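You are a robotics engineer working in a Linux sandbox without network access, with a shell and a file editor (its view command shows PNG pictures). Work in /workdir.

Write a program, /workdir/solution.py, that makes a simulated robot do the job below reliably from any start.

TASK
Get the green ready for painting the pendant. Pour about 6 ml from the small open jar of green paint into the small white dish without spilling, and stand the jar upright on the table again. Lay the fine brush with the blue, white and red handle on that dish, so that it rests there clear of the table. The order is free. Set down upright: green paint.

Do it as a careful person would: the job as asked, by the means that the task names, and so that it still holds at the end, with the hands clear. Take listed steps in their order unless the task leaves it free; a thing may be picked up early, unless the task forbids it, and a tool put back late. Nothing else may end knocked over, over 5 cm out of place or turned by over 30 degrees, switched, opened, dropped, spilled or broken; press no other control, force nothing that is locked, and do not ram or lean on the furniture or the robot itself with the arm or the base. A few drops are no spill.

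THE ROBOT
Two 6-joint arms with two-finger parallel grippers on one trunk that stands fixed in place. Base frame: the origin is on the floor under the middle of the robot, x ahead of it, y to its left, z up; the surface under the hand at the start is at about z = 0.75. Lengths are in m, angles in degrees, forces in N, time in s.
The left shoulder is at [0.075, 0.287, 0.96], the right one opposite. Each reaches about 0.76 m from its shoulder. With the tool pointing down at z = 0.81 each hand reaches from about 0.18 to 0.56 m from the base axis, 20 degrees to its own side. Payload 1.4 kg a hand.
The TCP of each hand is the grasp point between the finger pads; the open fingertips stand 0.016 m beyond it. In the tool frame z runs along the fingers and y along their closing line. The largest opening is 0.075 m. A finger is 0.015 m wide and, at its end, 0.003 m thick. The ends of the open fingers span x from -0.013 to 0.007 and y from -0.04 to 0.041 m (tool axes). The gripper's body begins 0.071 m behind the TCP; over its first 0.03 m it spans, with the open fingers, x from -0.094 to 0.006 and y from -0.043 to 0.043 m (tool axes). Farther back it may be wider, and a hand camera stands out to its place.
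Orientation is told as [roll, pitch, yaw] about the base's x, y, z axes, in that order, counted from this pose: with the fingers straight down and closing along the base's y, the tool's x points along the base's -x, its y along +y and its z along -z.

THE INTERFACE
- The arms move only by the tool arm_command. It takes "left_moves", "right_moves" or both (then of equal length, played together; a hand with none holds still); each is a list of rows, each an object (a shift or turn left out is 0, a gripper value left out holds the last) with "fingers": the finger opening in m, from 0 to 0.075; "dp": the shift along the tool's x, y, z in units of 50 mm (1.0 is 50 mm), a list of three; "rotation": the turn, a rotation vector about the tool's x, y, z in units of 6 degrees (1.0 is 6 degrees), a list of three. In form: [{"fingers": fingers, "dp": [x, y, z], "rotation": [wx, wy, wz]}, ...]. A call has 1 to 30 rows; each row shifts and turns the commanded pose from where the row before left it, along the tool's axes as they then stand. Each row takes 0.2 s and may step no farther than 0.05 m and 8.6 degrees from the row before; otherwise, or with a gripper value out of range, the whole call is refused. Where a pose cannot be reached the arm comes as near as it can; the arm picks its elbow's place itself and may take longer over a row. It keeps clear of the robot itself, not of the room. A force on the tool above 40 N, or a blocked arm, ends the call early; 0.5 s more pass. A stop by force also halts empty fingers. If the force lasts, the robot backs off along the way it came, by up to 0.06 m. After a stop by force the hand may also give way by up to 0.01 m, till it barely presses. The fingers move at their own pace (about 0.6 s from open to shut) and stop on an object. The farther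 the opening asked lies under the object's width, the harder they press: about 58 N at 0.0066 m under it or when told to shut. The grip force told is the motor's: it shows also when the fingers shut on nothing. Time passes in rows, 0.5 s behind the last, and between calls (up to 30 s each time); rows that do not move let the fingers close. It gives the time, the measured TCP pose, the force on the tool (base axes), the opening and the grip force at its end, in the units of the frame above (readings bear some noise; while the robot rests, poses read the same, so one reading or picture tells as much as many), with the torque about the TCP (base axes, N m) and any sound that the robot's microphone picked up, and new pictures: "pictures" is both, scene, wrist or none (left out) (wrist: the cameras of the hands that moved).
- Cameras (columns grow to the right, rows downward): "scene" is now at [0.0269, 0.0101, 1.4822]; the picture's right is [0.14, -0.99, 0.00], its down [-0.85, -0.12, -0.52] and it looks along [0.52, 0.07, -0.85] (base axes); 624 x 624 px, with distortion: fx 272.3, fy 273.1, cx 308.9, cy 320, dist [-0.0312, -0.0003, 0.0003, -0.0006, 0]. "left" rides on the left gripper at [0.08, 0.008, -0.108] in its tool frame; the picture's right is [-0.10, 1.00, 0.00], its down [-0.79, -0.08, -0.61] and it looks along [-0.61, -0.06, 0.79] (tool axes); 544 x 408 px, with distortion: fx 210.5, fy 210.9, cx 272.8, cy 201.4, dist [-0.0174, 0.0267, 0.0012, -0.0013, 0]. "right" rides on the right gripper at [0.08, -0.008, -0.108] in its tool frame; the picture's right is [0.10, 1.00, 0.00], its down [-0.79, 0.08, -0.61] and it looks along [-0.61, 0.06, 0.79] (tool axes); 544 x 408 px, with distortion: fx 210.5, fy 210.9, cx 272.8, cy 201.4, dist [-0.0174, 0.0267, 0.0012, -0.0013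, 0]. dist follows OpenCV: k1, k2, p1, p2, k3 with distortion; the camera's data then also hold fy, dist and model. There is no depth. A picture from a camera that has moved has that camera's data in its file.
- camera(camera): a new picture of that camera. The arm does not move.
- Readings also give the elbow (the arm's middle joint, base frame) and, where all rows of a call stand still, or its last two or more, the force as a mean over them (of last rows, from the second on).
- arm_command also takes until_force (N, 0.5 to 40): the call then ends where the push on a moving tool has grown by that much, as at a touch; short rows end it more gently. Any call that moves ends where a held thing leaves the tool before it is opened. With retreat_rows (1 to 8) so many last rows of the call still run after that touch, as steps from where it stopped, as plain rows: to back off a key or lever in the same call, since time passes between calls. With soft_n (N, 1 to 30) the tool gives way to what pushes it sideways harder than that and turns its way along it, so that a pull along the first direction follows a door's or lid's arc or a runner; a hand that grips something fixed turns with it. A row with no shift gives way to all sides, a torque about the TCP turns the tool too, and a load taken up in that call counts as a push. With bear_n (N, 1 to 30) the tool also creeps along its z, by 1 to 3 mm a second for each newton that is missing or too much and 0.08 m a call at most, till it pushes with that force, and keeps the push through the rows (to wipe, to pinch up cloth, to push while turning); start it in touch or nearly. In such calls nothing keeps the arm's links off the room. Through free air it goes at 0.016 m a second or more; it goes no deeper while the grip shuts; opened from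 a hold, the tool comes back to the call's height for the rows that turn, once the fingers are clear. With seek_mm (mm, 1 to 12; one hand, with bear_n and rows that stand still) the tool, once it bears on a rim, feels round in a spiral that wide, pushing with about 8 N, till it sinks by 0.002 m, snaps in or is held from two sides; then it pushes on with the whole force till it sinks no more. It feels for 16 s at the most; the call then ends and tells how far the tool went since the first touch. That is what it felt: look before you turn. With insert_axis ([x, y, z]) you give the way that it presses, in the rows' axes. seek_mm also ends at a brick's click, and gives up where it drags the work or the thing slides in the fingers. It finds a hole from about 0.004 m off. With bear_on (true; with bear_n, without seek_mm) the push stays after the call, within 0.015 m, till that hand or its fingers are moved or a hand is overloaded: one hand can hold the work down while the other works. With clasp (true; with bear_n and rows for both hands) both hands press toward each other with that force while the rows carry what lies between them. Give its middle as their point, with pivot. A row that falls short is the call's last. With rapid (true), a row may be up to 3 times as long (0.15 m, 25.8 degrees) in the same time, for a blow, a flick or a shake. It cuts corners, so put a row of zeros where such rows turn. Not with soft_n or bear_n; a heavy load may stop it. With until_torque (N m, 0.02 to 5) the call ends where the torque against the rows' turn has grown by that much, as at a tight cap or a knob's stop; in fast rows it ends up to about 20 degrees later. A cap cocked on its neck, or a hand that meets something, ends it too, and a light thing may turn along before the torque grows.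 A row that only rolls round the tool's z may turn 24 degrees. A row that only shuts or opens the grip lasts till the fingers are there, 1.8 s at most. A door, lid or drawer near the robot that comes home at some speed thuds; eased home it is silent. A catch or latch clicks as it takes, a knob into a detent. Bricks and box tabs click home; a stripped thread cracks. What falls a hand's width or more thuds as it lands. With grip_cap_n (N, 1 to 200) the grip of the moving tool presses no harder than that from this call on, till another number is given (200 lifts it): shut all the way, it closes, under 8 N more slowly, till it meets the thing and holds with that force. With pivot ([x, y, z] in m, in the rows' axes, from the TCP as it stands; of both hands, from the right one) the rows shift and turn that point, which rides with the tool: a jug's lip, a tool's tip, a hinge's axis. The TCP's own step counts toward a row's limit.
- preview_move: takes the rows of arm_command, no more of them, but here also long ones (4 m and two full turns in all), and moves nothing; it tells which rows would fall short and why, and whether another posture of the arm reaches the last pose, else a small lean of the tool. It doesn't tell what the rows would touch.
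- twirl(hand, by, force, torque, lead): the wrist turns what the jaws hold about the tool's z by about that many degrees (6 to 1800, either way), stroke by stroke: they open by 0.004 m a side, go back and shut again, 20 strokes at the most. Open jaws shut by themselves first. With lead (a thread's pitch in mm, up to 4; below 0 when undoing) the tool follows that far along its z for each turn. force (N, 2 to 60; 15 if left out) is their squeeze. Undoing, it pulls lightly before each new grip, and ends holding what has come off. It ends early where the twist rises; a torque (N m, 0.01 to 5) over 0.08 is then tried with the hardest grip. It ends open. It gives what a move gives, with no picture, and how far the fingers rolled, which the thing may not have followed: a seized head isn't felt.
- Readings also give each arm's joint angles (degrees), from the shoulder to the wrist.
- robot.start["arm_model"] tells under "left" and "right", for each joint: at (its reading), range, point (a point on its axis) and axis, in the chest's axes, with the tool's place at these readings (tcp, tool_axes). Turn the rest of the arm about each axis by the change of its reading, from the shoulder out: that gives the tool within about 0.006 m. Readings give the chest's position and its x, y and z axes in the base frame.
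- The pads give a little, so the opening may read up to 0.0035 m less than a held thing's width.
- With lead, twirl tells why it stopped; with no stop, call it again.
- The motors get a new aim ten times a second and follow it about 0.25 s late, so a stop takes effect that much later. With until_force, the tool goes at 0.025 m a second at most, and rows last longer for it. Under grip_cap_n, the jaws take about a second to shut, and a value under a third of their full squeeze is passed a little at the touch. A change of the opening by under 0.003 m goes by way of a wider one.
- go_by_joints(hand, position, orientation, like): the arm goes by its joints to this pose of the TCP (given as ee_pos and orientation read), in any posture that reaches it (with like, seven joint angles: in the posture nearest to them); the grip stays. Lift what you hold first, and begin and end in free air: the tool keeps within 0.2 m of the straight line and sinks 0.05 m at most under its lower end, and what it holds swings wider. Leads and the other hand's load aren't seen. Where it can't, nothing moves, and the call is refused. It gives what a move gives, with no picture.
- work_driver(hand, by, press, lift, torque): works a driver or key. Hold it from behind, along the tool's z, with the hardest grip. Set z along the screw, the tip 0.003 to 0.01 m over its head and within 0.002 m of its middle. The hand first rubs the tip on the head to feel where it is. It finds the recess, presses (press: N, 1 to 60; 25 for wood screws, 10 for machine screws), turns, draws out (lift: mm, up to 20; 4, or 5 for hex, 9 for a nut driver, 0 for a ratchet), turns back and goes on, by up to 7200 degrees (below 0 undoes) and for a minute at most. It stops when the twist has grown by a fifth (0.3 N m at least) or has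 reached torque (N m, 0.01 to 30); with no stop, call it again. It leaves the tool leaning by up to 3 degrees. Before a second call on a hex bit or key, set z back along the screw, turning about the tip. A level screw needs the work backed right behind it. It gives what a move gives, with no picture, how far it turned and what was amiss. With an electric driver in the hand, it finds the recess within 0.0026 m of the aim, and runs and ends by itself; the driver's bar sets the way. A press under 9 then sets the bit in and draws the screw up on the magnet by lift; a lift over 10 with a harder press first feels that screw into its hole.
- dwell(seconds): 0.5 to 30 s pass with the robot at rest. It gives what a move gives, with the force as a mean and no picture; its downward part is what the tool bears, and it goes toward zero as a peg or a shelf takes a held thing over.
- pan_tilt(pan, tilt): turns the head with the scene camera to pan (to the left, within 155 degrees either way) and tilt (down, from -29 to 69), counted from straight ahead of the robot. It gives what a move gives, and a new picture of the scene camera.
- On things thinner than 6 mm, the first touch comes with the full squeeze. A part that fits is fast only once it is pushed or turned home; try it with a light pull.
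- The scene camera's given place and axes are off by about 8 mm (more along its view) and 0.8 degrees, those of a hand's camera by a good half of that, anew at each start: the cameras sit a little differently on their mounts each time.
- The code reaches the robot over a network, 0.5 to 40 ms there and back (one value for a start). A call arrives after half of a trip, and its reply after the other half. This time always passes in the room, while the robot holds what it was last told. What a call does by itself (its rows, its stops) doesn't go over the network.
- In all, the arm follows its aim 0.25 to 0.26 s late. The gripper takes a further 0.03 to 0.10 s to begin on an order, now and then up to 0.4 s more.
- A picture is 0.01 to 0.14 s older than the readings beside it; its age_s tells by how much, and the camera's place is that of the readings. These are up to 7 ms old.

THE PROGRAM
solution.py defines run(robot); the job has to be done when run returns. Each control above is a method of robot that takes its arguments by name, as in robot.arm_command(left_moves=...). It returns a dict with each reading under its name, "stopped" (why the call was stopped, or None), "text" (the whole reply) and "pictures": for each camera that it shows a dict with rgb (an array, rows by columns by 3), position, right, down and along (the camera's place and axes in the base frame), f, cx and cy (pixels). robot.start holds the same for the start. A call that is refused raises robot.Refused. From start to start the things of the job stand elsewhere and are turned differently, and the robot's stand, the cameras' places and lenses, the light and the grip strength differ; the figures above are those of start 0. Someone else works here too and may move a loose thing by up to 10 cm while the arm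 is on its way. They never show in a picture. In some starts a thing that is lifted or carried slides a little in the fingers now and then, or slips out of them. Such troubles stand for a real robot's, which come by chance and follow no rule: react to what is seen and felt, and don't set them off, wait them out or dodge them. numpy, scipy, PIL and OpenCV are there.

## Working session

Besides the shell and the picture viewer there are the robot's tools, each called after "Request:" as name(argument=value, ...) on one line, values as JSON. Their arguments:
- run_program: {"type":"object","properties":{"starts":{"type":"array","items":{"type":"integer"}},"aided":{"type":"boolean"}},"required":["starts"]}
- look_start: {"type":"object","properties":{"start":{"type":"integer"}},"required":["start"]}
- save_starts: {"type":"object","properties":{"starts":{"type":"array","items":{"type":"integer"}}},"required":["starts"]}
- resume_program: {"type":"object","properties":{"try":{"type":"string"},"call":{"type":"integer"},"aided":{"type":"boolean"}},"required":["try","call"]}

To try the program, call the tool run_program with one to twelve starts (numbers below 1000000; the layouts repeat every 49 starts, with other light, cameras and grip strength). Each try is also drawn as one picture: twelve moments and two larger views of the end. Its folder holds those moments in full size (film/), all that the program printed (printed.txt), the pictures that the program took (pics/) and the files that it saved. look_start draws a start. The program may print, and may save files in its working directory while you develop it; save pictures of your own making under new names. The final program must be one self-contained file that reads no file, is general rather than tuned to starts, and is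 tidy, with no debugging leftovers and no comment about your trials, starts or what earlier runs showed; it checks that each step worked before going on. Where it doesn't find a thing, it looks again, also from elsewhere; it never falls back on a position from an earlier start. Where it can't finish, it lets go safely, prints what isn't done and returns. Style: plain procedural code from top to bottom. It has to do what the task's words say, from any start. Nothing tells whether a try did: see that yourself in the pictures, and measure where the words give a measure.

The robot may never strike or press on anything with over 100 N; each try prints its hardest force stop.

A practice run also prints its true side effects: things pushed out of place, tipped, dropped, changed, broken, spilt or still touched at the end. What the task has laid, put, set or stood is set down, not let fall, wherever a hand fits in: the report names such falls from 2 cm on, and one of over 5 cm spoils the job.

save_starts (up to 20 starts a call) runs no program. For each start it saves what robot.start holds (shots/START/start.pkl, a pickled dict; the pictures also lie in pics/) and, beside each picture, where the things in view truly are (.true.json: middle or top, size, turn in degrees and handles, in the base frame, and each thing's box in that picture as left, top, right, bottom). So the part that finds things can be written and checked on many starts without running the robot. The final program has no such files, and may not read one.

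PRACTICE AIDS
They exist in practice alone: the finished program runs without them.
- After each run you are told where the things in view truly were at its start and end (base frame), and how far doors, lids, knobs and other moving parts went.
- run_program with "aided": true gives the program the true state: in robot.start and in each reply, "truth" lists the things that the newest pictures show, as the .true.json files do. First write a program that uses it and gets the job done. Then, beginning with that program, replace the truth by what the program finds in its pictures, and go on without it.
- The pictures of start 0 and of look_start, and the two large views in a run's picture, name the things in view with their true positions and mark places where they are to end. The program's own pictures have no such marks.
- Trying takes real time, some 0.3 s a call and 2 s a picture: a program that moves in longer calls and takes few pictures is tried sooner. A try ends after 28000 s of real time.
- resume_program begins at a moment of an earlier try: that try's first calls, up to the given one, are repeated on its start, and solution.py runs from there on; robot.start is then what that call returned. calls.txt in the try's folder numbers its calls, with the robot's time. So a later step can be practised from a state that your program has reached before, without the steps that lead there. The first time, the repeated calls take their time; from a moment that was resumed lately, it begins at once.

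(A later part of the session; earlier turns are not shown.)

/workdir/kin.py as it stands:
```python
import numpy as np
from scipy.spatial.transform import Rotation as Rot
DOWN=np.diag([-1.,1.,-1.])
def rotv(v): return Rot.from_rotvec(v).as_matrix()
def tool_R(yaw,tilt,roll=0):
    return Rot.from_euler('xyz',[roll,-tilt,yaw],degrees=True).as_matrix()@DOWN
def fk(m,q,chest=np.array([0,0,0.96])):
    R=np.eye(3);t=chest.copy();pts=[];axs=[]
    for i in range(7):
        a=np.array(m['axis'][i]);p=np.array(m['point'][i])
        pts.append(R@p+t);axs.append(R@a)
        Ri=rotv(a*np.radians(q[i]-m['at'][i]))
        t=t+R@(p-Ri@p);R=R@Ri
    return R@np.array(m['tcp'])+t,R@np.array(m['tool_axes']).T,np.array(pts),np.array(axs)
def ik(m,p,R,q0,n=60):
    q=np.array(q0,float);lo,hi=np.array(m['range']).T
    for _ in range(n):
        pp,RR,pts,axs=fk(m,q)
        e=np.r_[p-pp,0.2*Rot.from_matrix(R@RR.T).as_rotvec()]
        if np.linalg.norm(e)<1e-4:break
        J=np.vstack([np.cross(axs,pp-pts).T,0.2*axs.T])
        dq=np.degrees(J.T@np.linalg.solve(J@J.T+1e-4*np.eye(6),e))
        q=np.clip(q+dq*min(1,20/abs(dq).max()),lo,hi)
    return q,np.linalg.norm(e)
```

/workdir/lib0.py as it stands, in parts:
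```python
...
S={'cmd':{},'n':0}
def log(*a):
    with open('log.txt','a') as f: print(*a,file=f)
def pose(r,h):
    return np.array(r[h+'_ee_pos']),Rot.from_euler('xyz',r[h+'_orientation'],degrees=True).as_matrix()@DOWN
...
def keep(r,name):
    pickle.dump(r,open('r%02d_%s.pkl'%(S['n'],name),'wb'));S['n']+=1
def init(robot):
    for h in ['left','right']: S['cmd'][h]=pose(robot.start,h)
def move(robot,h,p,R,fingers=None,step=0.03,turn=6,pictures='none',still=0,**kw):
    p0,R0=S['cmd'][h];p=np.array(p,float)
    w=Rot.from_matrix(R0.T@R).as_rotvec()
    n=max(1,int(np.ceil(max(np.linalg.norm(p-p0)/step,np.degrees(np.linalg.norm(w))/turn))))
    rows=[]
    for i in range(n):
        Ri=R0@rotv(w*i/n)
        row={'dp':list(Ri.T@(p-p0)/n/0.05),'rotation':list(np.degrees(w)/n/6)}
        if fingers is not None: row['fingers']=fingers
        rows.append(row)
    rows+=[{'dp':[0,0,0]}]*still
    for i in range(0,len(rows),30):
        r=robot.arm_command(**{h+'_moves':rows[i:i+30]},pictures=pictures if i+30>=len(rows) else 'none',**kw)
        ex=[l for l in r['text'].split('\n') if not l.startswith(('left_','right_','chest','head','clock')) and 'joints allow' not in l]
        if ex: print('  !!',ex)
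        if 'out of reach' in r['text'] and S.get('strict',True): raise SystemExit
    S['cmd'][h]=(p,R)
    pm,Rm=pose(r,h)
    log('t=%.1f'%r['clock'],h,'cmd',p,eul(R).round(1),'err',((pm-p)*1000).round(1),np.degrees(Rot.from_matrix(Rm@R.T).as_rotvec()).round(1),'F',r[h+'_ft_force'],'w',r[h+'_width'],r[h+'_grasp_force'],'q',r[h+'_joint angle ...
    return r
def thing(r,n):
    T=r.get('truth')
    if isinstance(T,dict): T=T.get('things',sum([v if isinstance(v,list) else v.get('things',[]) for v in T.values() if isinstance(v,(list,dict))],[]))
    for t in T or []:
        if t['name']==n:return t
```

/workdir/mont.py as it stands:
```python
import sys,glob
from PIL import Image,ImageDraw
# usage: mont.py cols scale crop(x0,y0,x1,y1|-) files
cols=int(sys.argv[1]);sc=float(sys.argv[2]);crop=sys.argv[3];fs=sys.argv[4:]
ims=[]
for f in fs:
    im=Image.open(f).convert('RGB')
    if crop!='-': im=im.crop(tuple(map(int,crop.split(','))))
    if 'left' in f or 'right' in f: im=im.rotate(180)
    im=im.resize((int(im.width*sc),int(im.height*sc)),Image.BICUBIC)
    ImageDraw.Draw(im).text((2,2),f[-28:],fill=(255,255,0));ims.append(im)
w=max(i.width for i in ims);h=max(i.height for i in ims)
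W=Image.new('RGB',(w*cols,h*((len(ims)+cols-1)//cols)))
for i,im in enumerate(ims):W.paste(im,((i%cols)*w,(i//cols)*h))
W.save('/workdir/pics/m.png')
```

```bash
cd /workdir; cat > t3.py <<'E'
import json,pickle,numpy as np,cv2
from kin import *
from scipy.optimize import least_squares
np.set_printoptions(precision=1,suppress=True,linewidth=150)
def proj(P,X,dR=np.eye(3),dt=0):
    A=np.array([P['right'],P['down'],P['along']])@dR.T
    c=(np.atleast_2d(X)-P['position']-dt)@A.T
    return cv2.projectPoints(c,np.zeros(3),np.zeros(3),np.array([[P['f'],0,P['cx']],[0,P['fy'],P['cy']],[0,0,1]]),P['dist'])[0][:,0]
for c in ['scene','left','right']:
  out=[]
  for s in list(range(39))+[60,109,158,207,256,305]:
    d=pickle.load(open(f'shots/{s}/start.pkl','rb'));P=d['pictures'][c]
    T=[t for t in json.load(open(f'shots/{s}/pics/000_{c}.true.json'))['things'] if 'box' in t and 'size' in t and t['size'][0]<0.09 and 'centre' in t]
    if len(T)<3: continue
    X=np.array([t['centre'] for t in T]);uv=np.array([[(t['box'][0]+t['box'][2])/2,(t['box'][1]+t['box'][3])/2] for t in T])
    f=lambda x:(proj(P,X,rotv(np.radians(x)))-uv).ravel()
    r=least_squares(f,np.zeros(3),loss='soft_l1')
    out.append(np.r_[r.x,np.median(abs(r.fun)),len(T)])
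  out=np.array(out);print(c,len(out),out.mean(0),out.std(0));print(out[:6])
E
python3 t3.py
```

```text
scene 44 [-0.1  0.1  0.2  0.4  6.8] [0.6 0.5 0.4 0.2 2.2]
[[-1.1  0.5 -0.6  0.2  5. ]
 [ 0.3  0.6  0.1  0.5  8. ]
 [-0.3  0.1  0.1  0.3 10. ]
 [ 0.3  0.3  0.6  0.3  6. ]
 [ 0.7 -0.6  0.2  0.3  4. ]
 [ 0.8  0.5 -0.4  0.3  6. ]]
left 44 [ 0.3 -0.6 -0.1  0.6  7.1] [1.6 1.4 1.9 0.2 2.1]
[[-2.1  0.9  2.5  0.5  7. ]
 [ 0.7 -1.1  1.4  0.7  7. ]
 [-2.  -1.4  2.8  0.6  9. ]
 [-0.   0.5  2.2  1.   7. ]
 [-0.8 -0.2 -0.1  0.8  4. ]
 [-0.3 -1.2  0.3  0.7  8. ]]
right 45 [ 0.  -0.5  0.6  0.7  6.3] [1.7 1.5 2.1 0.3 1.6]
[[ 0.8  0.7  3.5  0.2  6. ]
 [ 1.6 -1.1 -1.5  1.6  6. ]
 [-1.5 -1.4 -1.   0.7  8. ]
 [ 4.9 -2.4 -4.5  1.1  7. ]
 [ 1.7 -2.7 -0.9  0.5  4. ]
 [ 1.3  1.3 -2.9  0.6  6. ]]
```

```bash
cd /workdir; mkdir -p src; cat > src/a_head.py <<'E'
"""Pour about 6 ml of green paint into the dish, stand the jar up again, lay the fine brush on the dish."""
import cv2
import numpy as np
from scipy import ndimage
from scipy.optimize import least_squares, minimize
from scipy.spatial.transform import Rotation

HANDS = ("left", "right")
SIDE = {"left": 1, "right": -1}
UP = np.array([0.0, 0.0, 1.0])
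TOOL_DOWN = np.diag([-1.0, 1.0, -1.0])

# The things of the job (m).
TABLE_Z = 0.75
DISH_RADIUS = 0.0435
RIM_Z = TABLE_Z + 0.026
JAR_HEIGHT = 0.037
JAR_Z = TABLE_Z + JAR_HEIGHT / 2
JAR_PROFILE = ((0.0, 0.0135), (0.002, 0.0148), (0.023, 0.0148), (0.029, 0.012), (0.037, 0.012))  # height, radius
BRUSH_Z = TABLE_Z + 0.0025
BRUSH_RED = (-0.092, -0.040)  # stretches along the brush, from its middle toward the bristles
BRUSH_WHITE = (-0.032, 0.025)
BRUSH_BLUE = (0.034, 0.066)

E
cat > src/b_geom.py <<'E'

# ---------------------------------------------------------------- geometry

def unit(vector):
    return np.asarray(vector, float) / np.linalg.norm(vector)


def turn_matrix(rotation_vector):
    return cv2.Rodrigues(np.asarray(rotation_vector, float))[0]


def turn_vector(matrix):
    return Rotation.from_matrix(matrix).as_rotvec()


def heading(yaw):
    return np.array([np.cos(np.radians(yaw)), np.sin(np.radians(yaw)), 0.0])


def yaw_of(vector):
    return float(np.degrees(np.arctan2(vector[1], vector[0])))


def wrap(angle):
    return (angle + 180.0) % 360.0 - 180.0


def gap(a, b):
    """Distance between two points as seen from above."""
    return float(np.hypot(a[0] - b[0], a[1] - b[1]))


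def at_height(point, z):
    return np.array([point[0], point[1], z])


def tool_axes(yaw, lean):
    """Tool axes with a level closing line; the fingers lean from straight down toward the yaw."""
    return Rotation.from_euler("yz", [-lean, yaw], degrees=True).as_matrix() @ TOOL_DOWN


def project(picture, points):
    """Pixels (column, row) of points in the frame that the picture's camera is given in."""
    axes = np.array([picture["right"], picture["down"], picture["along"]])
    local = (np.asarray(points, float) - picture["position"]) @ axes.T
    depth = np.maximum(local[..., 2], 1e-3)
    x, y = np.clip(local[..., 0] / depth, -2, 2), np.clip(local[..., 1] / depth, -2, 2)
    k1, k2, p1, p2, k3 = picture.get("dist", np.zeros(5))
    r2 = x * x + y * y
    radial = 1 + r2 * (k1 + r2 * (k2 + r2 * k3))
    u = x * radial + 2 * p1 * x * y + p2 * (r2 + 2 * x * x)
    v = y * radial + 2 * p2 * x * y + p1 * (r2 + 2 * y * y)
    return np.stack([picture["f"] * u + picture["cx"], picture.get("fy", picture["f"]) * v + picture["cy"]], -1)


def sample(image, pixels):
    """Image values at a two-dimensional array of pixels."""
    return cv2.remap(image, pixels.astype(np.float32), None, cv2.INTER_LINEAR, borderMode=cv2.BORDER_REPLICATE)


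def level_grid(middle, half_x, half_y, cell):
    """Points of a level plane: rows run along x, columns along y."""
    x, y = np.meshgrid(np.arange(-half_x, half_x, cell), np.arange(-half_y, half_y, cell), indexing="ij")
    return np.stack([x, y, 0 * x], -1) + middle


def top_view(picture, grid):
    return sample(picture["rgb"].astype(np.float32), project(picture, grid))


def shifted(image, offset):
    """The image read at an offset of (rows, columns)."""
    matrix = np.float32([[1, 0, -offset[1]], [0, 1, -offset[0]]])
    return cv2.warpAffine(image, matrix, image.shape[1::-1], borderMode=cv2.BORDER_REPLICATE)

E
cat > src/c_scene.py <<'E'

# ---------------------------------------------------------------- finding things

def greenness(rgb):
    rgb = rgb.astype(np.float32)
    return (rgb[..., 1] - np.maximum(rgb[..., 0], rgb[..., 2])) / (rgb[..., 1] + 20)


def search_dish(picture, middle, half_x, half_y, cell=0.002):
    """Middle of the rim of a pale disc of the dish's size, or None."""
    grid = level_grid(at_height(middle, RIM_Z), half_x, half_y, cell)
    pale = np.log(cv2.GaussianBlur(top_view(picture, grid).min(-1), (0, 0), 0.7) + 15)
    steps = []
    for yaw in range(0, 360, 15):
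        way = heading(yaw) / cell
        steps.append(shifted(pale, way * (DISH_RADIUS - 0.004)) - shifted(pale, way * (DISH_RADIUS + 0.005)))
    score = np.sort(np.minimum(steps, 0.8), axis=0)[3:18].mean(0)
    best = np.unravel_index(score.argmax(), score.shape)
    DEBUG["dish"] = score, grid
    return grid[best] if score[best] > 0.25 else None


def search_jar(picture, middle, half_x, half_y):
    """Middles of the solid green patches of the jar's size, the likeliest first."""
    green = greenness(picture["rgb"])
    pale = picture["rgb"].min(-1).astype(np.float32)
    count, _, stats, centres = cv2.connectedComponentsWithStats((green > 0.15).astype(np.uint8))
    grid = level_grid(at_height(middle, JAR_Z + 0.003), half_x, half_y, 0.003).reshape(-1, 3)
    pixels = project(picture, grid)
    ring = np.array([heading(yaw) for yaw in range(0, 360, 20)])
    shape = np.concatenate([ring * radius + UP * (z - JAR_HEIGHT / 2) for z, radius in JAR_PROFILE])
    found = []
    for label in range(1, count):
        if stats[label, cv2.CC_STAT_AREA] < 15:
            continue
        distances = np.linalg.norm(pixels - centres[label], axis=1)
        if distances.min() > 3:
            continue
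        place = at_height(grid[distances.argmin()], JAR_Z)
        inside = np.zeros(green.shape, np.uint8)
        outline = cv2.convexHull(np.round(project(picture, place + shape) * 16).astype(np.int32))
        cv2.fillConvexPoly(inside, outline, 1, shift=4)
        away = cv2.distanceTransform(1 - inside, cv2.DIST_L2, 3) / np.sqrt(inside.sum())
        around = (away > 0.1) & (away < 0.5)
        inside = inside > 0
        filled = np.clip(green[inside] / 0.3, 0, 1).mean() - 3 * np.mean(green[around] > 0.15)
        whiteness = np.log((np.percentile(pale[inside], 70) + 15) / (np.median(pale[around]) + 15))
        found.append((filled - max(whiteness, -0.2), place))
    found.sort(key=lambda entry: -entry[0])
    DEBUG["jar"] = found
    return [place for score, place in found if score > 0.4]


def search_brush(picture, middle, half_x, half_y, cell=0.002, yaws=range(0, 180, 3)):
    """(middle, yaw toward the bristles) of a thin line that is red, then white, then blue; or None."""
    grid = level_grid(at_height(middle, BRUSH_Z), half_x, half_y, cell)
    r, g, b = np.moveaxis(np.log(top_view(picture, grid) + 20), -1, 0)
    colours = np.stack([r - g, (r + g + b) / 3, b - r], -1)
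    best = (0.0, None, None)
    size = int(np.hypot(*grid.shape[:2]))
    for yaw in yaws:
        cos, sin = heading(yaw)[:2]
        matrix = np.array([[sin, cos, 0], [cos, -sin, 0]])
        matrix[:, 2] = np.array([half_y, half_x]) / cell - matrix[:, :2].sum(1) * size / 2
        turned = cv2.warpAffine(colours, matrix, (size, size), flags=cv2.INTER_LINEAR | cv2.WARP_INVERSE_MAP)
        aside = round(0.008 / cell)
        ridge = turned - np.maximum(np.roll(turned, aside, 0), np.roll(turned, -aside, 0))
        ridge = np.clip(ridge / np.float32([0.35, 0.3, 0.35]), -0.3, 1)
        for sense in (1, -1):
            parts = []
            for channel, (first, last) in enumerate((BRUSH_RED, BRUSH_WHITE, BRUSH_BLUE)):
                mean = cv2.blur(ridge[..., channel], (round((last - first) / cell) | 1, 1))
                parts.append(np.maximum(np.roll(mean, -sense * round((first + last) / 2 / cell), 1), 0))
            score = parts[0] * (0.3 + 0.7 * parts[1]) * (0.05 + 0.95 * parts[2])
            row, column = np.unravel_index(score.argmax(), score.shape)
            if score[row, column] > best[0]:
                offset = (column - size / 2) * heading(yaw) + (row - size / 2) * heading(yaw + 90)
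                best = (score[row, column], at_height(middle, BRUSH_Z) + offset * cell, yaw + 90 - 90 * sense)
    DEBUG["brush"] = best
    return best[1:] if best[0] > 0.08 else None

E
cat > t4.py <<'E'
import json,pickle,sys,time,glob
DEBUG={}
exec(''.join(open(f'src/{n}.py').read() for n in ['a_head','b_geom','c_scene']))
np.set_printoptions(precision=0,suppress=True)
M=np.array([0.47,0,0])
for s in sorted(int(p.split('/')[1]) for p in glob.glob('shots/*')):
    d=pickle.load(open(f'shots/{s}/start.pkl','rb'));P=d['pictures']['scene']
    T={t['name']:t for t in json.load(open(f'shots/{s}/pics/000_scene.true.json'))['things']}
    t0=time.process_time()
    search_dish(P,M,0.4,0.5);search_jar(P,M,0.4,0.5);search_brush(P,M,0.4,0.5)
    sc,g=DEBUG['dish'];D=np.array(T['mixing dish']['centre']);near=np.linalg.norm(g[...,:2]-D[:2],axis=-1)<0.035
    J=T['green paint jar']['centre'];B=T['fine paint brush']
    jt=max([a for a,p in DEBUG['jar'] if gap(p,J)<0.035]+[-1]);jf=max([a for a,p in DEBUG['jar'] if gap(p,J)>=0.035]+[-1])
    b=DEBUG['brush'];e=b[1]-B['centre']
    print(s,'dish %.2f %.2f'%(sc[near].max(),sc[~near].max()),'jar %.2f %.2f'%(jt,jf),'brush %.2f'%b[0],'%d %d %d'%(e@heading(B['yaw'])*1000,e@heading(B['yaw']+90)*1000,wrap(b[2]-B['yaw'])),''.join('v' if 'box' in T[n] else '-' for n in ['mixing dish','green paint jar','fine paint brush']))
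print(time.process_time()-t0)
E
python3 t4.py
```

```text
0 dish 0.30 0.22 jar 0.99 0.24 brush 0.15 -12 -18 0 vvv
1 dish 0.37 0.36 jar 1.03 0.28 brush 0.43 -5 10 0 vvv
2 dish 0.80 0.24 jar 0.99 0.39 brush 0.41 0 4 0 vvv
3 dish 0.30 0.37 jar 1.02 0.31 brush 0.05 -2 -8 -2 vvv
4 dish 0.41 0.21 jar 1.03 0.27 brush 0.03 151 136 -36 vvv
5 dish 0.75 0.46 jar 1.02 0.32 brush 0.02 4 12 2 vvv
6 dish 0.80 0.37 jar 0.99 0.39 brush 0.42 -3 10 -2 vvv
7 dish 0.02 0.14 jar 0.97 0.37 brush 0.55 2 -5 1 -vv
8 dish 0.79 0.20 jar 0.83 0.16 brush 0.59 -17 0 -1 vvv
9 dish 0.76 0.31 jar -0.73 0.19 brush 0.32 -7 12 1 vvv
10 dish 0.72 0.29 jar 0.99 0.20 brush 0.02 -36 -221 -94 vvv
11 dish 0.79 0.23 jar 1.05 0.24 brush 0.47 -1 9 0 vvv
12 dish 0.80 0.21 jar 1.02 -0.01 brush 0.02 329 -127 -64 vvv
13 dish 0.80 0.24 jar 1.08 0.33 brush 0.68 -2 17 1 vvv
14 dish 0.80 0.33 jar 1.05 -0.03 brush 0.03 461 54 47 vvv
15 dish 0.79 0.18 jar 0.96 0.43 brush 0.14 -1 -16 1 vvv
16 dish 0.79 0.19 jar 1.04 0.28 brush 0.25 -13 1 1 vvv
17 dish 0.80 0.25 jar 0.91 0.17 brush 0.70 -15 -4 1 vvv
18 dish 0.62 0.37 jar 0.97 0.35 brush 0.28 -15 -4 1 vvv
19 dish 0.80 0.44 jar 1.02 -1.00 brush 0.34 -6 -13 0 vvv
20 dish 0.80 0.39 jar 1.07 0.32 brush 0.69 4 7 -1 vvv
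21 dish 0.74 0.32 jar 1.06 0.18 brush 0.41 16 -9 -1 vvv
22 dish 0.80 0.32 jar 0.99 0.40 brush 0.33 -10 9 0 vvv
23 dish 0.80 0.36 jar 0.98 0.30 brush 0.42 2 3 -1 vvv
24 dish 0.80 0.24 jar 1.06 0.39 brush 0.06 -16 -1 0 vvv
25 dish 0.80 0.30 jar 1.05 0.34 brush 0.15 0 -2 -1 vvv
26 dish 0.80 0.26 jar 1.05 -1.00 brush 0.14 -4 -11 1 vvv
27 dish 0.80 0.22 jar 1.07 0.39 brush 0.54 -11 5 0 vvv
28 dish 0.80 0.35 jar 0.91 0.36 brush 0.31 -2 -2 1 vvv
29 dish 0.05 0.16 jar 0.99 0.34 brush 0.23 2 3 1 vvv
30 dish 0.76 0.33 jar 0.97 0.44 brush 0.55 -3 4 0 vvv
31 dish 0.80 0.33 jar 0.97 0.35 brush 0.29 -2 2 0 vvv
32 dish 0.76 0.28 jar 1.05 0.41 brush 0.46 -3 3 1 vvv
33 dish 0.80 0.34 jar 1.01 -1.00 brush 0.02 -422 -241 123 vv-
34 dish 0.80 0.20 jar 0.71 -1.00 brush 0.10 -6 -16 -2 vvv
35 dish 0.77 0.16 jar 1.01 0.24 brush 0.45 -14 -4 0 vvv
36 dish 0.77 0.21 jar 1.00 0.43 brush 0.57 4 -7 0 vvv
37 dish 0.80 0.27 jar 0.80 0.40 brush 0.28 11 8 -1 vvv
38 dish 0.80 0.36 jar 1.03 0.34 brush 0.64 -11 -3 0 vvv
60 dish 0.80 0.43 jar 1.02 0.30 brush 0.31 0 13 0 vvv
109 dish 0.79 0.30 jar 1.02 0.29 brush 0.29 -1 1 0 vvv
158 dish 0.79 0.44 jar 1.00 0.32 brush 0.28 -11 11 0 vvv
207 dish 0.74 0.32 jar 1.01 0.30 brush 0.35 -3 1 0 vvv
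256 dish 0.79 0.23 jar 1.01 0.29 brush 0.37 -19 5 0 vvv
305 dish 0.80 0.40 jar 1.00 0.31 brush 0.26 0 5 0 vvv
0.9799357320000013
```

```bash
cd /workdir
cat kin.py lib0.py > solution.py; cat >> solution.py <<'E'
def run(robot):
    init(robot);S['strict']=False
    for h,s in [('left',1),('right',-1)]:
        r=move(robot,h,[0.36,0.42*s,1.02],tool_R(0,50),pictures='wrist');keep(r,h+'75')
        r=move(robot,h,[0.36,0.42*s,1.02],tool_R(0,50),fingers=0.03,pictures='wrist');keep(r,h+'30')
    r=robot.pan_tilt(pan=0,tilt=60);keep(r,'scene')
    # camera clearance
    h='right'
    for lean in [70,55]:
        R=tool_R(20,lean);camz=(R@[0.08,0,-0.108])[2]
        p=np.array([0.52,-0.13,0.75+0.05-camz])
        move(robot,h,p,R,fingers=0.06)
        for i in range(9):
            p=p-[0,0,0.006]
            r=move(robot,h,p,R,still=2);pm,Rm=pose(r,h)
            log('   cam z %.4f tip z %.4f'%((pm+Rm@[0.08,0,-0.108])[2],(pm+Rm@[0.007,0,0.016])[2]))
        move(robot,h,p+[0,0,0.06],R)
    # brush
    B=np.array([0.268,-0.078,0.7525]);R=tool_R(91,0)
    r=move(robot,h,B+[0,0,0.1],R,pictures='wrist');keep(r,'b100')
    r=move(robot,h,B+[0,0,0.045],R,pictures='wrist');keep(r,'b45')
    p=B+[0,0,0.034]
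    move(robot,h,p,R,fingers=0.03)
    for i in range(7):
        p=p-[0,0,0.004];r=move(robot,h,p,R,still=2)
    r=move(robot,h,p,R,fingers=0,still=2,pictures='wrist');keep(r,'bgrip')
    r=move(robot,h,B+[0,0,0.08],R,step=0.015,pictures='wrist');keep(r,'blift');log(thing(r,'fine paint brush'))
    D=np.array([0.294,0.132,0.776]);R=tool_R(62,10)
    r=move(robot,h,D+[0,0,0.06],R,step=0.015,pictures='wrist');keep(r,'bover');log(thing(r,'fine paint brush'))
    R=tool_R(100,0);p=D+[0,0,0.034]
    move(robot,h,D+[0,0,0.06],R)
    move(robot,h,p,R)
    for i in range(6):
        p=p-[0,0,0.004];r=move(robot,h,p,R,still=2,pictures='wrist');keep(r,'bdown');log(thing(r,'fine paint brush'))
    r=move(robot,h,p,R,fingers=0.02,still=2,pictures='wrist');keep(r,'bopen');log(thing(r,'fine paint brush'))
    r=move(robot,h,D+[0,0,0.08],R,step=0.01,pictures='wrist');keep(r,'bup');log(thing(r,'fine paint brush'))
    robot.dwell(seconds=20)
    r=move(robot,h,[0.3,-0.35,1.0],tool_R(0,20),pictures='scene');keep(r,'end');log(thing(r,'fine paint brush'))
    # reach
    h='left';J=np.array([0.712,0.004,0.768]);R=tool_R(-24.4,55)
    u=np.array([np.cos(np.radians(-24.4)),np.sin(np.radians(-24.4)),0])
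    move(robot,h,J-0.1*u+[0,0,0.08],R,fingers=0.075)
    for b in [0.06,0.03,0.02,0.015,0.01,0.005]:
        r=move(robot,h,J-b*u+[0,0,0.016],R,step=0.01,pictures='wrist');keep(r,'far')
E
```

```text
(no output)
```

Request:
run_program(starts=[8], aided=true)

```text
start 8: the program ran to its end; ended at 102 s after 59 calls; force stops 1, the hardest at 40 N; side effects: none; picture: runs/012_start8/film.png
truly, at the start (base frame, m): green paint jar middle [0.712, 0.004, 0.768], turned 97.0 degrees; mixing dish middle [0.294, 0.132, 0.763], turned -111.0 degrees; work table top [0.765, 0.05, 0.75], turned -90.0 degrees; fine paint brush middle [0.268, -0.078, 0.753], turned 91.0 degrees; sponge middle [0.53, -0.45, 0.766]; flat paint brush middle [0.505, 0.385, 0.754], turned -98.0 degrees; wooden liner brush middle [0.515, -0.295, 0.753], turned 103.0 degrees; resin brush middle [0.538, 0.385, 0.753], turned -94.0 degrees; half-painted pendant middle [0.55, 0.048, 0.751], turned -90.0 degrees; cotton bud middle [0.585, -0.31, 0.752], turned 70.0 degrees; cotton bud middle [0.608, -0.335, 0.752], turned 81.0 degrees; necklace middle [0.622, -0.412, 0.752], turned -90.0 degrees; blue paint jar lid middle [0.625, -0.225, 0.785], turned -80.0 degrees
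truly, at the end (base frame, m): green paint jar middle [0.712, 0.004, 0.768], turned 97.0 degrees; mixing dish middle [0.294, 0.132, 0.763], turned -111.0 degrees; fine paint brush middle [0.268, -0.078, 0.753], turned 91.0 degrees; white paint jar middle [0.772, 0.105, 0.768], turned -98.0 degrees; white paint jar lid middle [0.772, 0.105, 0.785], turned -98.0 degrees; green paint jar lid middle [0.602, -0.047, 0.755], turned -90.0 degrees; daisy pendant middle [0.785, -0.055, 0.751], turned -115.0 degrees; red and white earring middle [0.697, -0.124, 0.751], turned 122.0 degrees; half-painted pendant middle [0.55, 0.048, 0.751], turned -90.0 degrees; pink paint jar middle [0.846, 0.084, 0.768], turned -78.0 degrees; pink paint jar lid middle [0.846, 0.084, 0.785], turned -78.0 degrees; yellow paint jar middle [0.755, 0.178, 0.768], turned -68.0 degrees; yellow paint jar lid middle [0.755, 0.178, 0.785], turned -68.0 degrees; black paint jar middle [0.818, 0.154, 0.768], turned -115.0 degrees; black paint jar lid middle [0.818, 0.154, 0.785], turned -115.0 degrees; red and green earring middle [0.738, -0.176, 0.751], turned -70.0 degrees
truly, parts that move: banding wheel turns from 0 (shut) to 360 (open) degrees: -0 at the start, -0 to -0 on the way, -0 at the end
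  !! ['stops so far: 1, the hardest at 40 N', 'stopped in row 3 (right hand): the force on the tool passed its limit at 40 N (the readings are from after the stop); the commanded pose is now the measured one']
  !! ['stops so far: 1, the hardest at 40 N']
  !! ['stops so far: 1, the hardest at 40 N']
  !! ['stops so far: 1, the hardest at 40 N']
  !! ['stops so far: 1, the hardest at 40 N']
  !! ['stops so far: 1, the hardest at 40 N']
  !! ['stops so far: 1, the hardest at 40 N']
  !! ['stops so far: 1, the hardest at 40 N']
  !! ['stops so far: 1, the hardest at 40 N']
  !! ['stops so far: 1, the hardest at 40 N']
  !! ['stops so far: 1, the hardest at 40 N']
  !! ['stops so far: 1, the hardest at 40 N']
  !! ['stops so far: 1, the hardest at 40 N']
  !! ['stops so far: 1, the hardest at 40 N']
  !! ['stops so far: 1, the hardest at 40 N']
  !! ['stops so far: 1, the hardest at 40 N']
  !! ['stops so far: 1, the hardest at 40 N']
  !! ['stops so far: 1, the hardest at 40 N']
  !! ['stops so far: 1, the hardest at 40 N']
  !! ['stops so far: 1, the hardest at 40 N']
  !! ['stops so far: 1, the hardest at 40 N']
  !! ['stops so far: 1, the hardest at 40 N']
  !! ['stops so far: 1, the hardest at 40 N']
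  !! ['stops so far: 1, the hardest at 40 N']
  !! ['right hand out of reach, approached as far as the arm can: row 7 (row 7: joint 4 at its end (1 is at the shoulder); short by 0.009 m and 0.0 degrees)', 'stops so far: 1, the hardest at 40 N']
  !! ['stops so far: 1, the hardest at 40 N']
  !! ['stops so far: 1, the hardest at 40 N']
  !! ['stops so far: 1, the hardest at 40 N']
  !! ['stops so far: 1, the hardest at 40 N']
  !! ['stops so far: 1, the hardest at 40 N']
  !! ['stops so far: 1, the hardest at 40 N']
  !! ['stops so far: 1, the hardest at 40 N']
  !! ['left hand out of reach, approached as far as the arm can: row 1 (row 1: the arm is stretched; short by 0.004 m and 0.0 degrees)', 'stops so far: 1, the hardest at 40 N']
```

```bash
cd /workdir; sed -i "s/if ex: print('  !!',ex)/if ex: log('  !!',ex)/; s/'head','clock'/'head','clock','stops so'/" lib0.py; sed -E "s/ q \[.*\] None//; s/cmd \[[^]]* ([0-9.]+) *\] \[[^]]*\]/z \1/; s/.name.: .fine paint brush., //; s/.size.: [^]]*\]//" runs/012_start8/log.txt | tr -s ' ' | awk '/^t=/{printf "\n%s",$0;next}{printf " %s",$0}' | cut -c1-210 | tail -n +6; cd runs/012_start8/pics; ls *.png | tr '\n' ' '; python3 /workdir/mont.py 3 1.1 - 001_left.png 003_right.png 026_right.png 027_right.png 036_right.png 059_left.png
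```

```text
t=11.2 right z 0.8382 err [-2. -2.1 2.1] [-0. 0.3 0.1] F [-4.6, -2.6, 2.2] w 0.0596 0.0
t=12.3 right z 0.8322 err [-1.4 -1.5 0.9] [-0.2 0.7 0.1] F [-2.6, -1.9, 2.7] w 0.0596 0.0  cam z 0.7964 tip z 0.8209
t=13.4 right z 0.8262 err [-1.2 -0.7 2.4] [-0. 0.3 0.2] F [-2.2, -1.5, 2.1] w 0.0596 0.0  cam z 0.7910 tip z 0.8165
t=14.5 right z 0.8202 err [-1.4 -0.2 2.3] [-0.1 0.3 0.2] F [-0.9, -1.2, 2.2] w 0.0596 0.1  cam z 0.7849 tip z 0.8104
t=15.7 right z 0.8142 err [-2.6 0. 0.7] [-0.2 0.6 0.1] F [-2.5, -0.5, 2.3] w 0.0596 0.1  cam z 0.7780 tip z 0.8027
t=16.8 right z 0.8082 err [-2.3 0.2 0.6] [-0.2 0.5 0.1] F [-2.1, -1.5, 2.3] w 0.0596 0.1  cam z 0.7717 tip z 0.7966
t=17.9 right z 0.8022 err [-2.2 -0.1 3.7] [-0.2 0.5 0.1] F [-5.0, -1.7, 8.4] w 0.0596 0.0  cam z 0.7688 tip z 0.7937
t=19.0 right z 0.7962 err [-2.3 -0.1 9.2] [-0.2 0.5 0.1] F [-7.6, -3.0, 15.3] w 0.0596 0.0  cam z 0.7683 tip z 0.7932
t=20.1 right z 0.7902 err [-2.1 -0.8 14.4] [-0.2 0.5 0.1] F [-10.0, -3.3, 21.6] w 0.0596 0.1  cam z 0.7675 tip z 0.7924
t=21.2 right z 0.7842 err [-1.8 -0.8 19.7] [-0.3 0.5 0. ] F [-12.7, -5.2, 30.6] w 0.0596 0.0  cam z 0.7670 tip z 0.7917
t=22.2 right z 0.8442 err [ 0. -1.8 -5.6] [-0.3 0.9 -0. ] F [-1.3, 0.9, -4.8] w 0.0596 0.0
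t=23.3 right z 0.8036 err [ 0.3 -1. 3. ] [ 0.2 -0.5 -0. ] F [-3.4, -0.3, 3.5] w 0.0596 0.1
t=24.4 right z 0.7976 err [-1.5 -1.1 -0.1] [-0. 0.2 0.1] F [-2.2, -1.4, 1.3] w 0.0596 0.0  cam z 0.7944 tip z 0.7826
t=25.5 right z 0.7916 err [-0.5 -0.8 2.1] [ 0. 0.1 -0. ] F [-4.0, -0.8, 1.4] w 0.0596 0.0  cam z 0.7903 tip z 0.7788
t=26.6 right z 0.7856 err [-0.8 -0.5 2.2] [-0. 0.3 0.1] F [-1.7, -0.6, 2.0] w 0.0596 0.1  cam z 0.7849 tip z 0.7728
t=27.8 right z 0.7796 err [ 0. -0.3 3.5] [0.1 0. 0.1] F [-1.2, -0.2, 1.6] w 0.0596 0.0  cam z 0.7795 tip z 0.7682
t=28.9 right z 0.7736 err [-0.9 -0.6 2.1] [0. 0.3 0.2] F [-3.1, -0.4, 1.8] w 0.0596 0.0  cam z 0.7728 tip z 0.7607
t=30.0 right z 0.7676 err [0. 0.2 7.3] [ 0.2 -0. 0.1] F [-5.5, -2.3, 6.2] w 0.0596 0.0  cam z 0.7711 tip z 0.7600
t=31.1 right z 0.7616 err [ 0.9 0.9 12.6] [ 0.4 -0.4 0.2] F [-6.9, -3.0, 9.3] w 0.0599 0.2  cam z 0.7694 tip z 0.7594
t=32.2 right z 0.7556 err [ 1.9 1.1 18. ] [ 0.6 -0.7 0.4] F [-10.0, -3.0, 14.5] w 0.0599 0.0  cam z 0.7679 tip z 0.7588
t=33.2 right z 0.7496 err [ 2.9 0.9 25.6] [ 0.8 -1. 0.4] F [-0.1, -0.5, 1.0] w 0.0595 0.1 q [20.1, 39.9, 0.0, 123.1, -39.2, 89.6, 0.2] stopped in row 3 (right hand): the force on the tool passed its limit at 40
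t=34.1 right z 0.8096 err [-1.3 -1.7 17.1] [ 0.5 -0.1 0.3] F [2.1, 1.3, -3.9] w 0.0595 0.1
t=37.8 right z 0.8525 err [-1.7 -3.4 21.1] [ 0.9 -0.8 -0.3] F [-3.1, -6.2, -0.8] w 0.0595 0.0
t=38.8 right z 0.7975 err [ 1.3 0.7 25.8] [ 1.4 -1.3 -0.1] F [-0.4, 0.2, 2.2] w 0.0595 0.0
t=39.5 right z 0.7865 err [ 0.7 -0.1 26. ] [ 1.3 -1.2 0.3] F [1.8, 0.6, 2.3] w 0.0297 0.0
t=40.6 right z 0.7825 err [ 1.6 -0.2 25.4] [ 1.4 -1.3 0.2] F [-0.2, 0.8, 2.3] w 0.0297 0.1
t=41.7 right z 0.7785 err [ 1.8 0.1 25. ] [ 1.4 -1.3 0.2] F [0.1, 0.7, 1.2] w 0.0297 0.0
t=42.9 right z 0.7745 err [ 2.2 0.6 24. ] [ 1.3 -1.2 0.2] F [0.0, 0.8, 1.6] w 0.0297 0.0
t=44.0 right z 0.7705 err [ 3. 1. 24.2] [ 1.5 -1.4 0.2] F [-0.7, -0.1, 1.9] w 0.0297 0.1
t=45.1 right z 0.7665 err [ 2.9 1.3 24.6] [ 1.4 -1.3 0.2] F [0.2, 0.3, 1.6] w 0.0297 0.1
t=46.2 right z 0.7625 err [ 3.1 1.1 24.2] [ 1.4 -1.3 0.2] F [-1.2, -0.2, 2.4] w 0.0297 0.0
t=47.3 right z 0.7585 err [ 3.3 2. 25. ] [ 1.4 -1.3 0.2] F [-0.4, -0.2, 3.1] w 0.0297 0.1
t=48.6 right z 0.7585 err [ 1.4 -0.1 22.5] [ 0.8 -0.8 0.2] F [-1.1, -1.7, -0.1] w 0.0 44.8
t=50.2 right z 0.8325 err [-1.6 -4.3 15.5] [ 0. -0.2 0.4] F [-0.2, -1.1, -3.0] w 0.0 45.3 {'centre': [0.268, -0.078, 0.753], , 'yaw': 91.0, 'tilt': 0, 'foot_top_z': [0.75, 0.755]}
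t=53.7 right z 0.836 err [ 0. -2.2 28.1] [ 1.2 -0.7 0.5] F [-5.5, -10.5, -1.3] w 0.0 45.9 {'centre': [0.268, -0.078, 0.753], , 'yaw': 91.0, 'tilt': 0, 'foot_top_z': [0.75, 0.755]}
t=55.6 right z 0.836 err [10.2 16.1 18.7] [ 6.3 -3.1 -3. ] F [-0.3, -2.9, -2.8] w 0.0 45.5
t=56.6 right z 0.81 err [-1.4 -3.4 17.1] [ 1. -0.7 -2.9] F [6.0, 11.9, -0.6] w 0.0 45.1
t=57.7 right z 0.806 err [-2.2 -5.3 13.9] [ 0.7 -0.5 -2.7] F [4.0, 8.0, -0.2] w 0.0 45.4 {'centre': [0.268, -0.078, 0.753], , 'yaw': 91.0, 'tilt': 0, 'foot_top_z': [0.75, 0.755]}
t=58.8 right z 0.802 err [-2.1 -5.5 13.8] [ 0.6 -0.5 -2.7] F [4.7, 8.6, -0.3] w 0.0 45.4 {'centre': [0.268, -0.078, 0.753], , 'yaw': 91.0, 'tilt': 0, 'foot_top_z': [0.75, 0.755]}
t=59.9 right z 0.798 err [-1.6 -5.4 13.1] [ 0.7 -0.5 -2.7] F [3.8, 9.1, 0.3] w 0.0 45.0 {'centre': [0.268, -0.078, 0.753], , 'yaw': 91.0, 'tilt': 0, 'foot_top_z': [0.75, 0.755]}
t=61.1 right z 0.794 err [-1.9 -5.6 13.6] [ 0.6 -0.5 -2.7] F [3.8, 8.6, -0.9] w 0.0 45.1 {'centre': [0.268, -0.078, 0.753], , 'yaw': 91.0, 'tilt': 0, 'foot_top_z': [0.75, 0.755]}
t=62.2 right z 0.79 err [-0.9 -5. 15. ] [ 0.8 -0.6 -2.7] F [3.4, 8.8, -0.4] w 0.0 45.0 {'centre': [0.268, -0.078, 0.753], , 'yaw': 91.0, 'tilt': 0, 'foot_top_z': [0.75, 0.755]}
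t=63.3 right z 0.786 err [-0.1 -3.2 18.3] [ 1.2 -0.7 -2.7] F [2.6, 7.6, -0.4] w 0.0 45.0 {'centre': [0.268, -0.078, 0.753], , 'yaw': 91.0, 'tilt': 0, 'foot_top_z': [0.75, 0.755]}
t=64.7 right z 0.786 err [-0.4 -4.2 17.7] [ 1. -0.7 -2.5] F [-0.4, 1.1, -0.7] w 0.02 0.1 {'centre': [0.268, -0.078, 0.753], , 'yaw': 91.0, 'tilt': 0, 'foot_top_z': [0.75, 0.755]}
t=66.6 right z 0.856 err [10.7 19.9 14.1] [ 8. -3.9 -2.3] F [-1.1, -3.2, -2.5] w 0.02 0.0 {'centre': [0.268, -0.078, 0.753], , 'yaw': 91.0, 'tilt': 0, 'foot_top_z': [0.75, 0.755]}
t=91.0 right z 1. err [-27.2 -6.9 -5.8] [ 1.8 -1. -2.6] F [-2.1, 1.5, -3.0] w 0.02 0.1 {'centre': [0.268, -0.078, 0.753], , 'yaw': 91.0, 'tilt': 0, 'foot_top_z': [0.75, 0.755]}
t=95.0 left z 0.848 err [0.2 2.3 5. ] [-0.4 -0.7 0.4] F [-8.8, 3.3, 0.8] w 0.0745 0.1
t=97.1 left z 0.784 err [3.1 0.4 6.3] [-0.4 -0.7 0.4] F [-7.4, 4.0, 2.3] w 0.0745 0.0
t=98.4 left z 0.784 err [1.9 0.8 7.7] [-0.5 -0.8 0.4] F [-11.3, 5.0, 1.4] w 0.0745 0.1
t=99.3 left z 0.784 err [2.1 0.1 7.7] [-0.5 -0.8 0.3] F [-10.5, 3.8, 1.9] w 0.0745 0.0
t=100.1 left z 0.784 err [-0. 1.5 2.8] [-0.2 -0.2 0.3] F [-15.6, 7.1, 2.0] w 0.0745 0.1
t=100.8 left z 0.784 err [ 4.7 -0.9 15. ] [-0.9 -1.7 0.3] F [-12.8, 5.6, 3.0] w 0.0745 0.0
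t=101.5 left z 0.784 err [ 3.6 -0.2 17.3] [-1.1 -2.2 0.3] F [-3.6, 2.1, 0.7] w 0.0745 0.0
000_left.png 000_right.png 000_scene.png 001_left.png 002_left.png 003_right.png 005_right.png 006_scene.png 033_right.png 035_right.png 045_right.png 047_right.png 048_right.png 052_right.png 053_right.png 055_right.png 056_right.png 057_right.png 058_right.png 059_right.png 061_right.png 064_scene.png 066_left.png 068_left.png 069_left.png 070_left.png 071_left.png 072_left.png Traceback (most recent call last):
  File "/workdir/mont.py", line 7, in <module>
    im=Image.open(f).convert('RGB')
       ~~~~~~~~~~^^^
    fp = builtins.open(filename, "rb")
FileNotFoundError: [Errno 2] No such file or directory: '026_right.png'
```

View /workdir/pics/m.png

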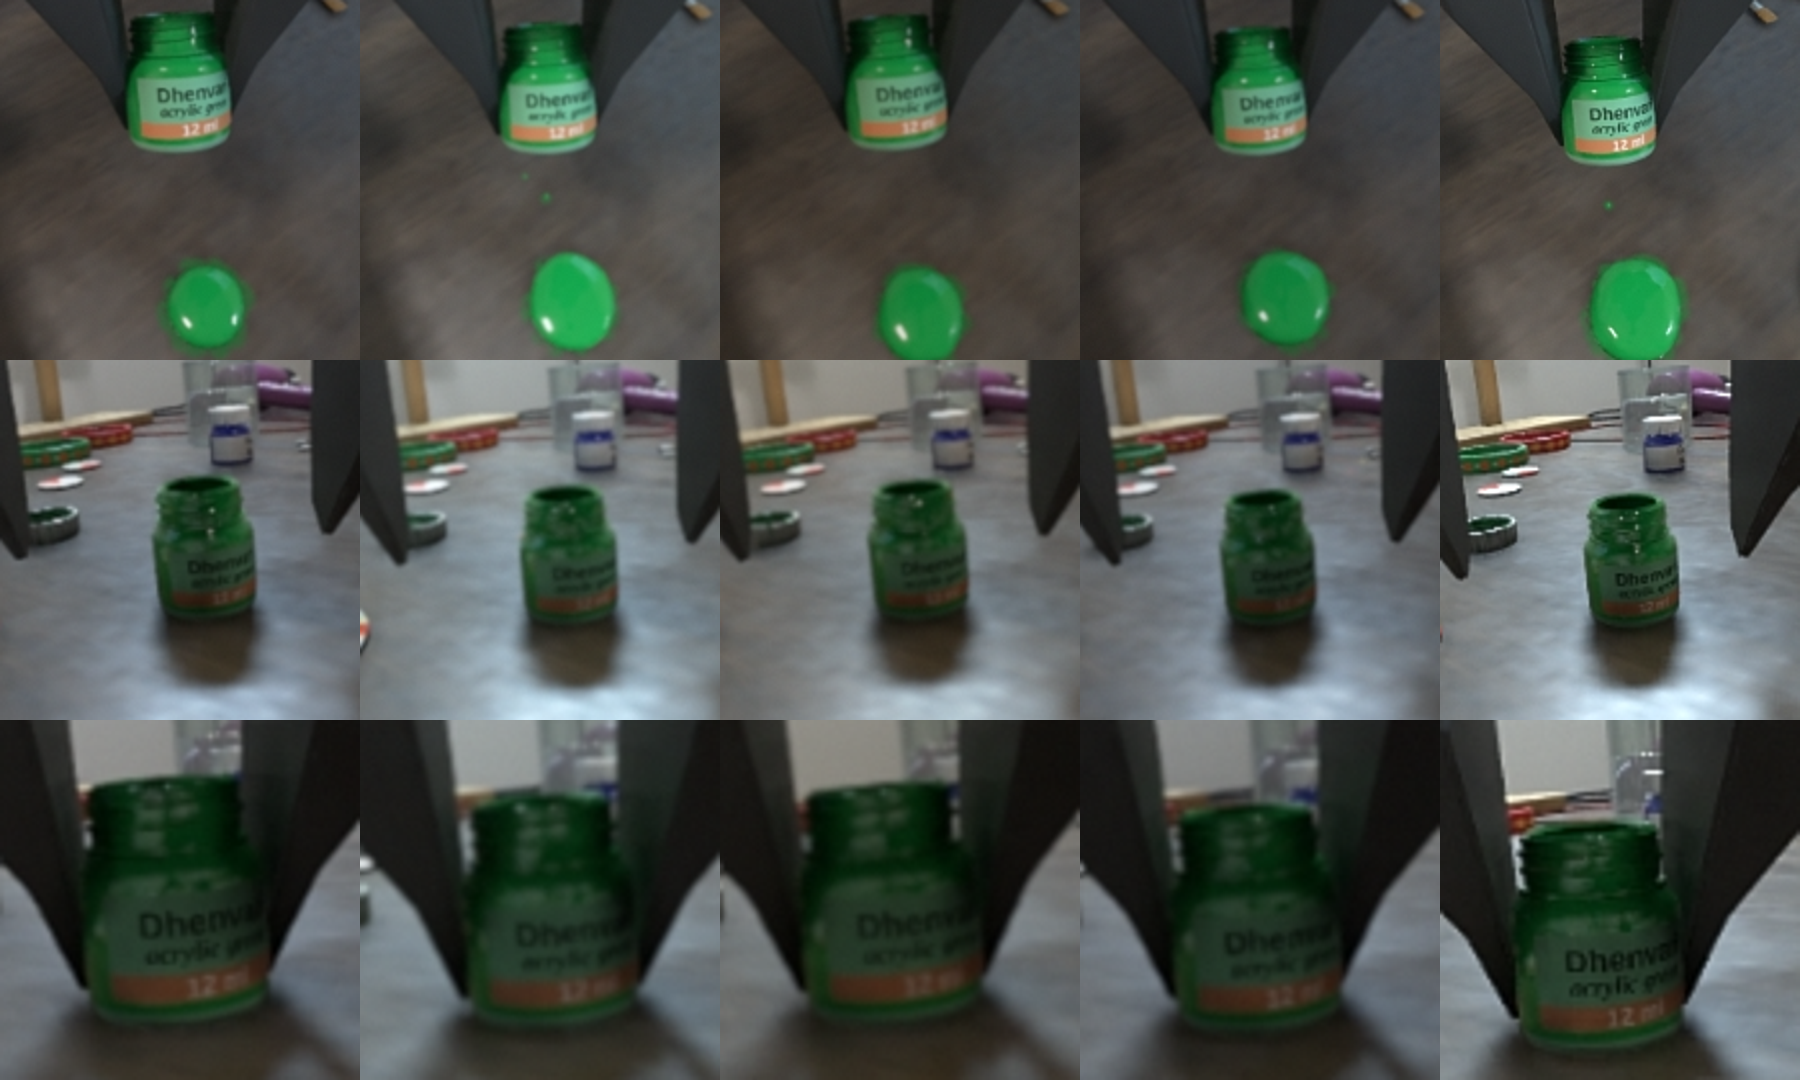

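```bash
cd /workdir
cd runs/012_start8/pics; python3 /workdir/mont.py 3 1.1 - 001_left.png 003_right.png 033_right.png 035_right.png 048_right.png 071_left.png
```

```text
(no output)
```

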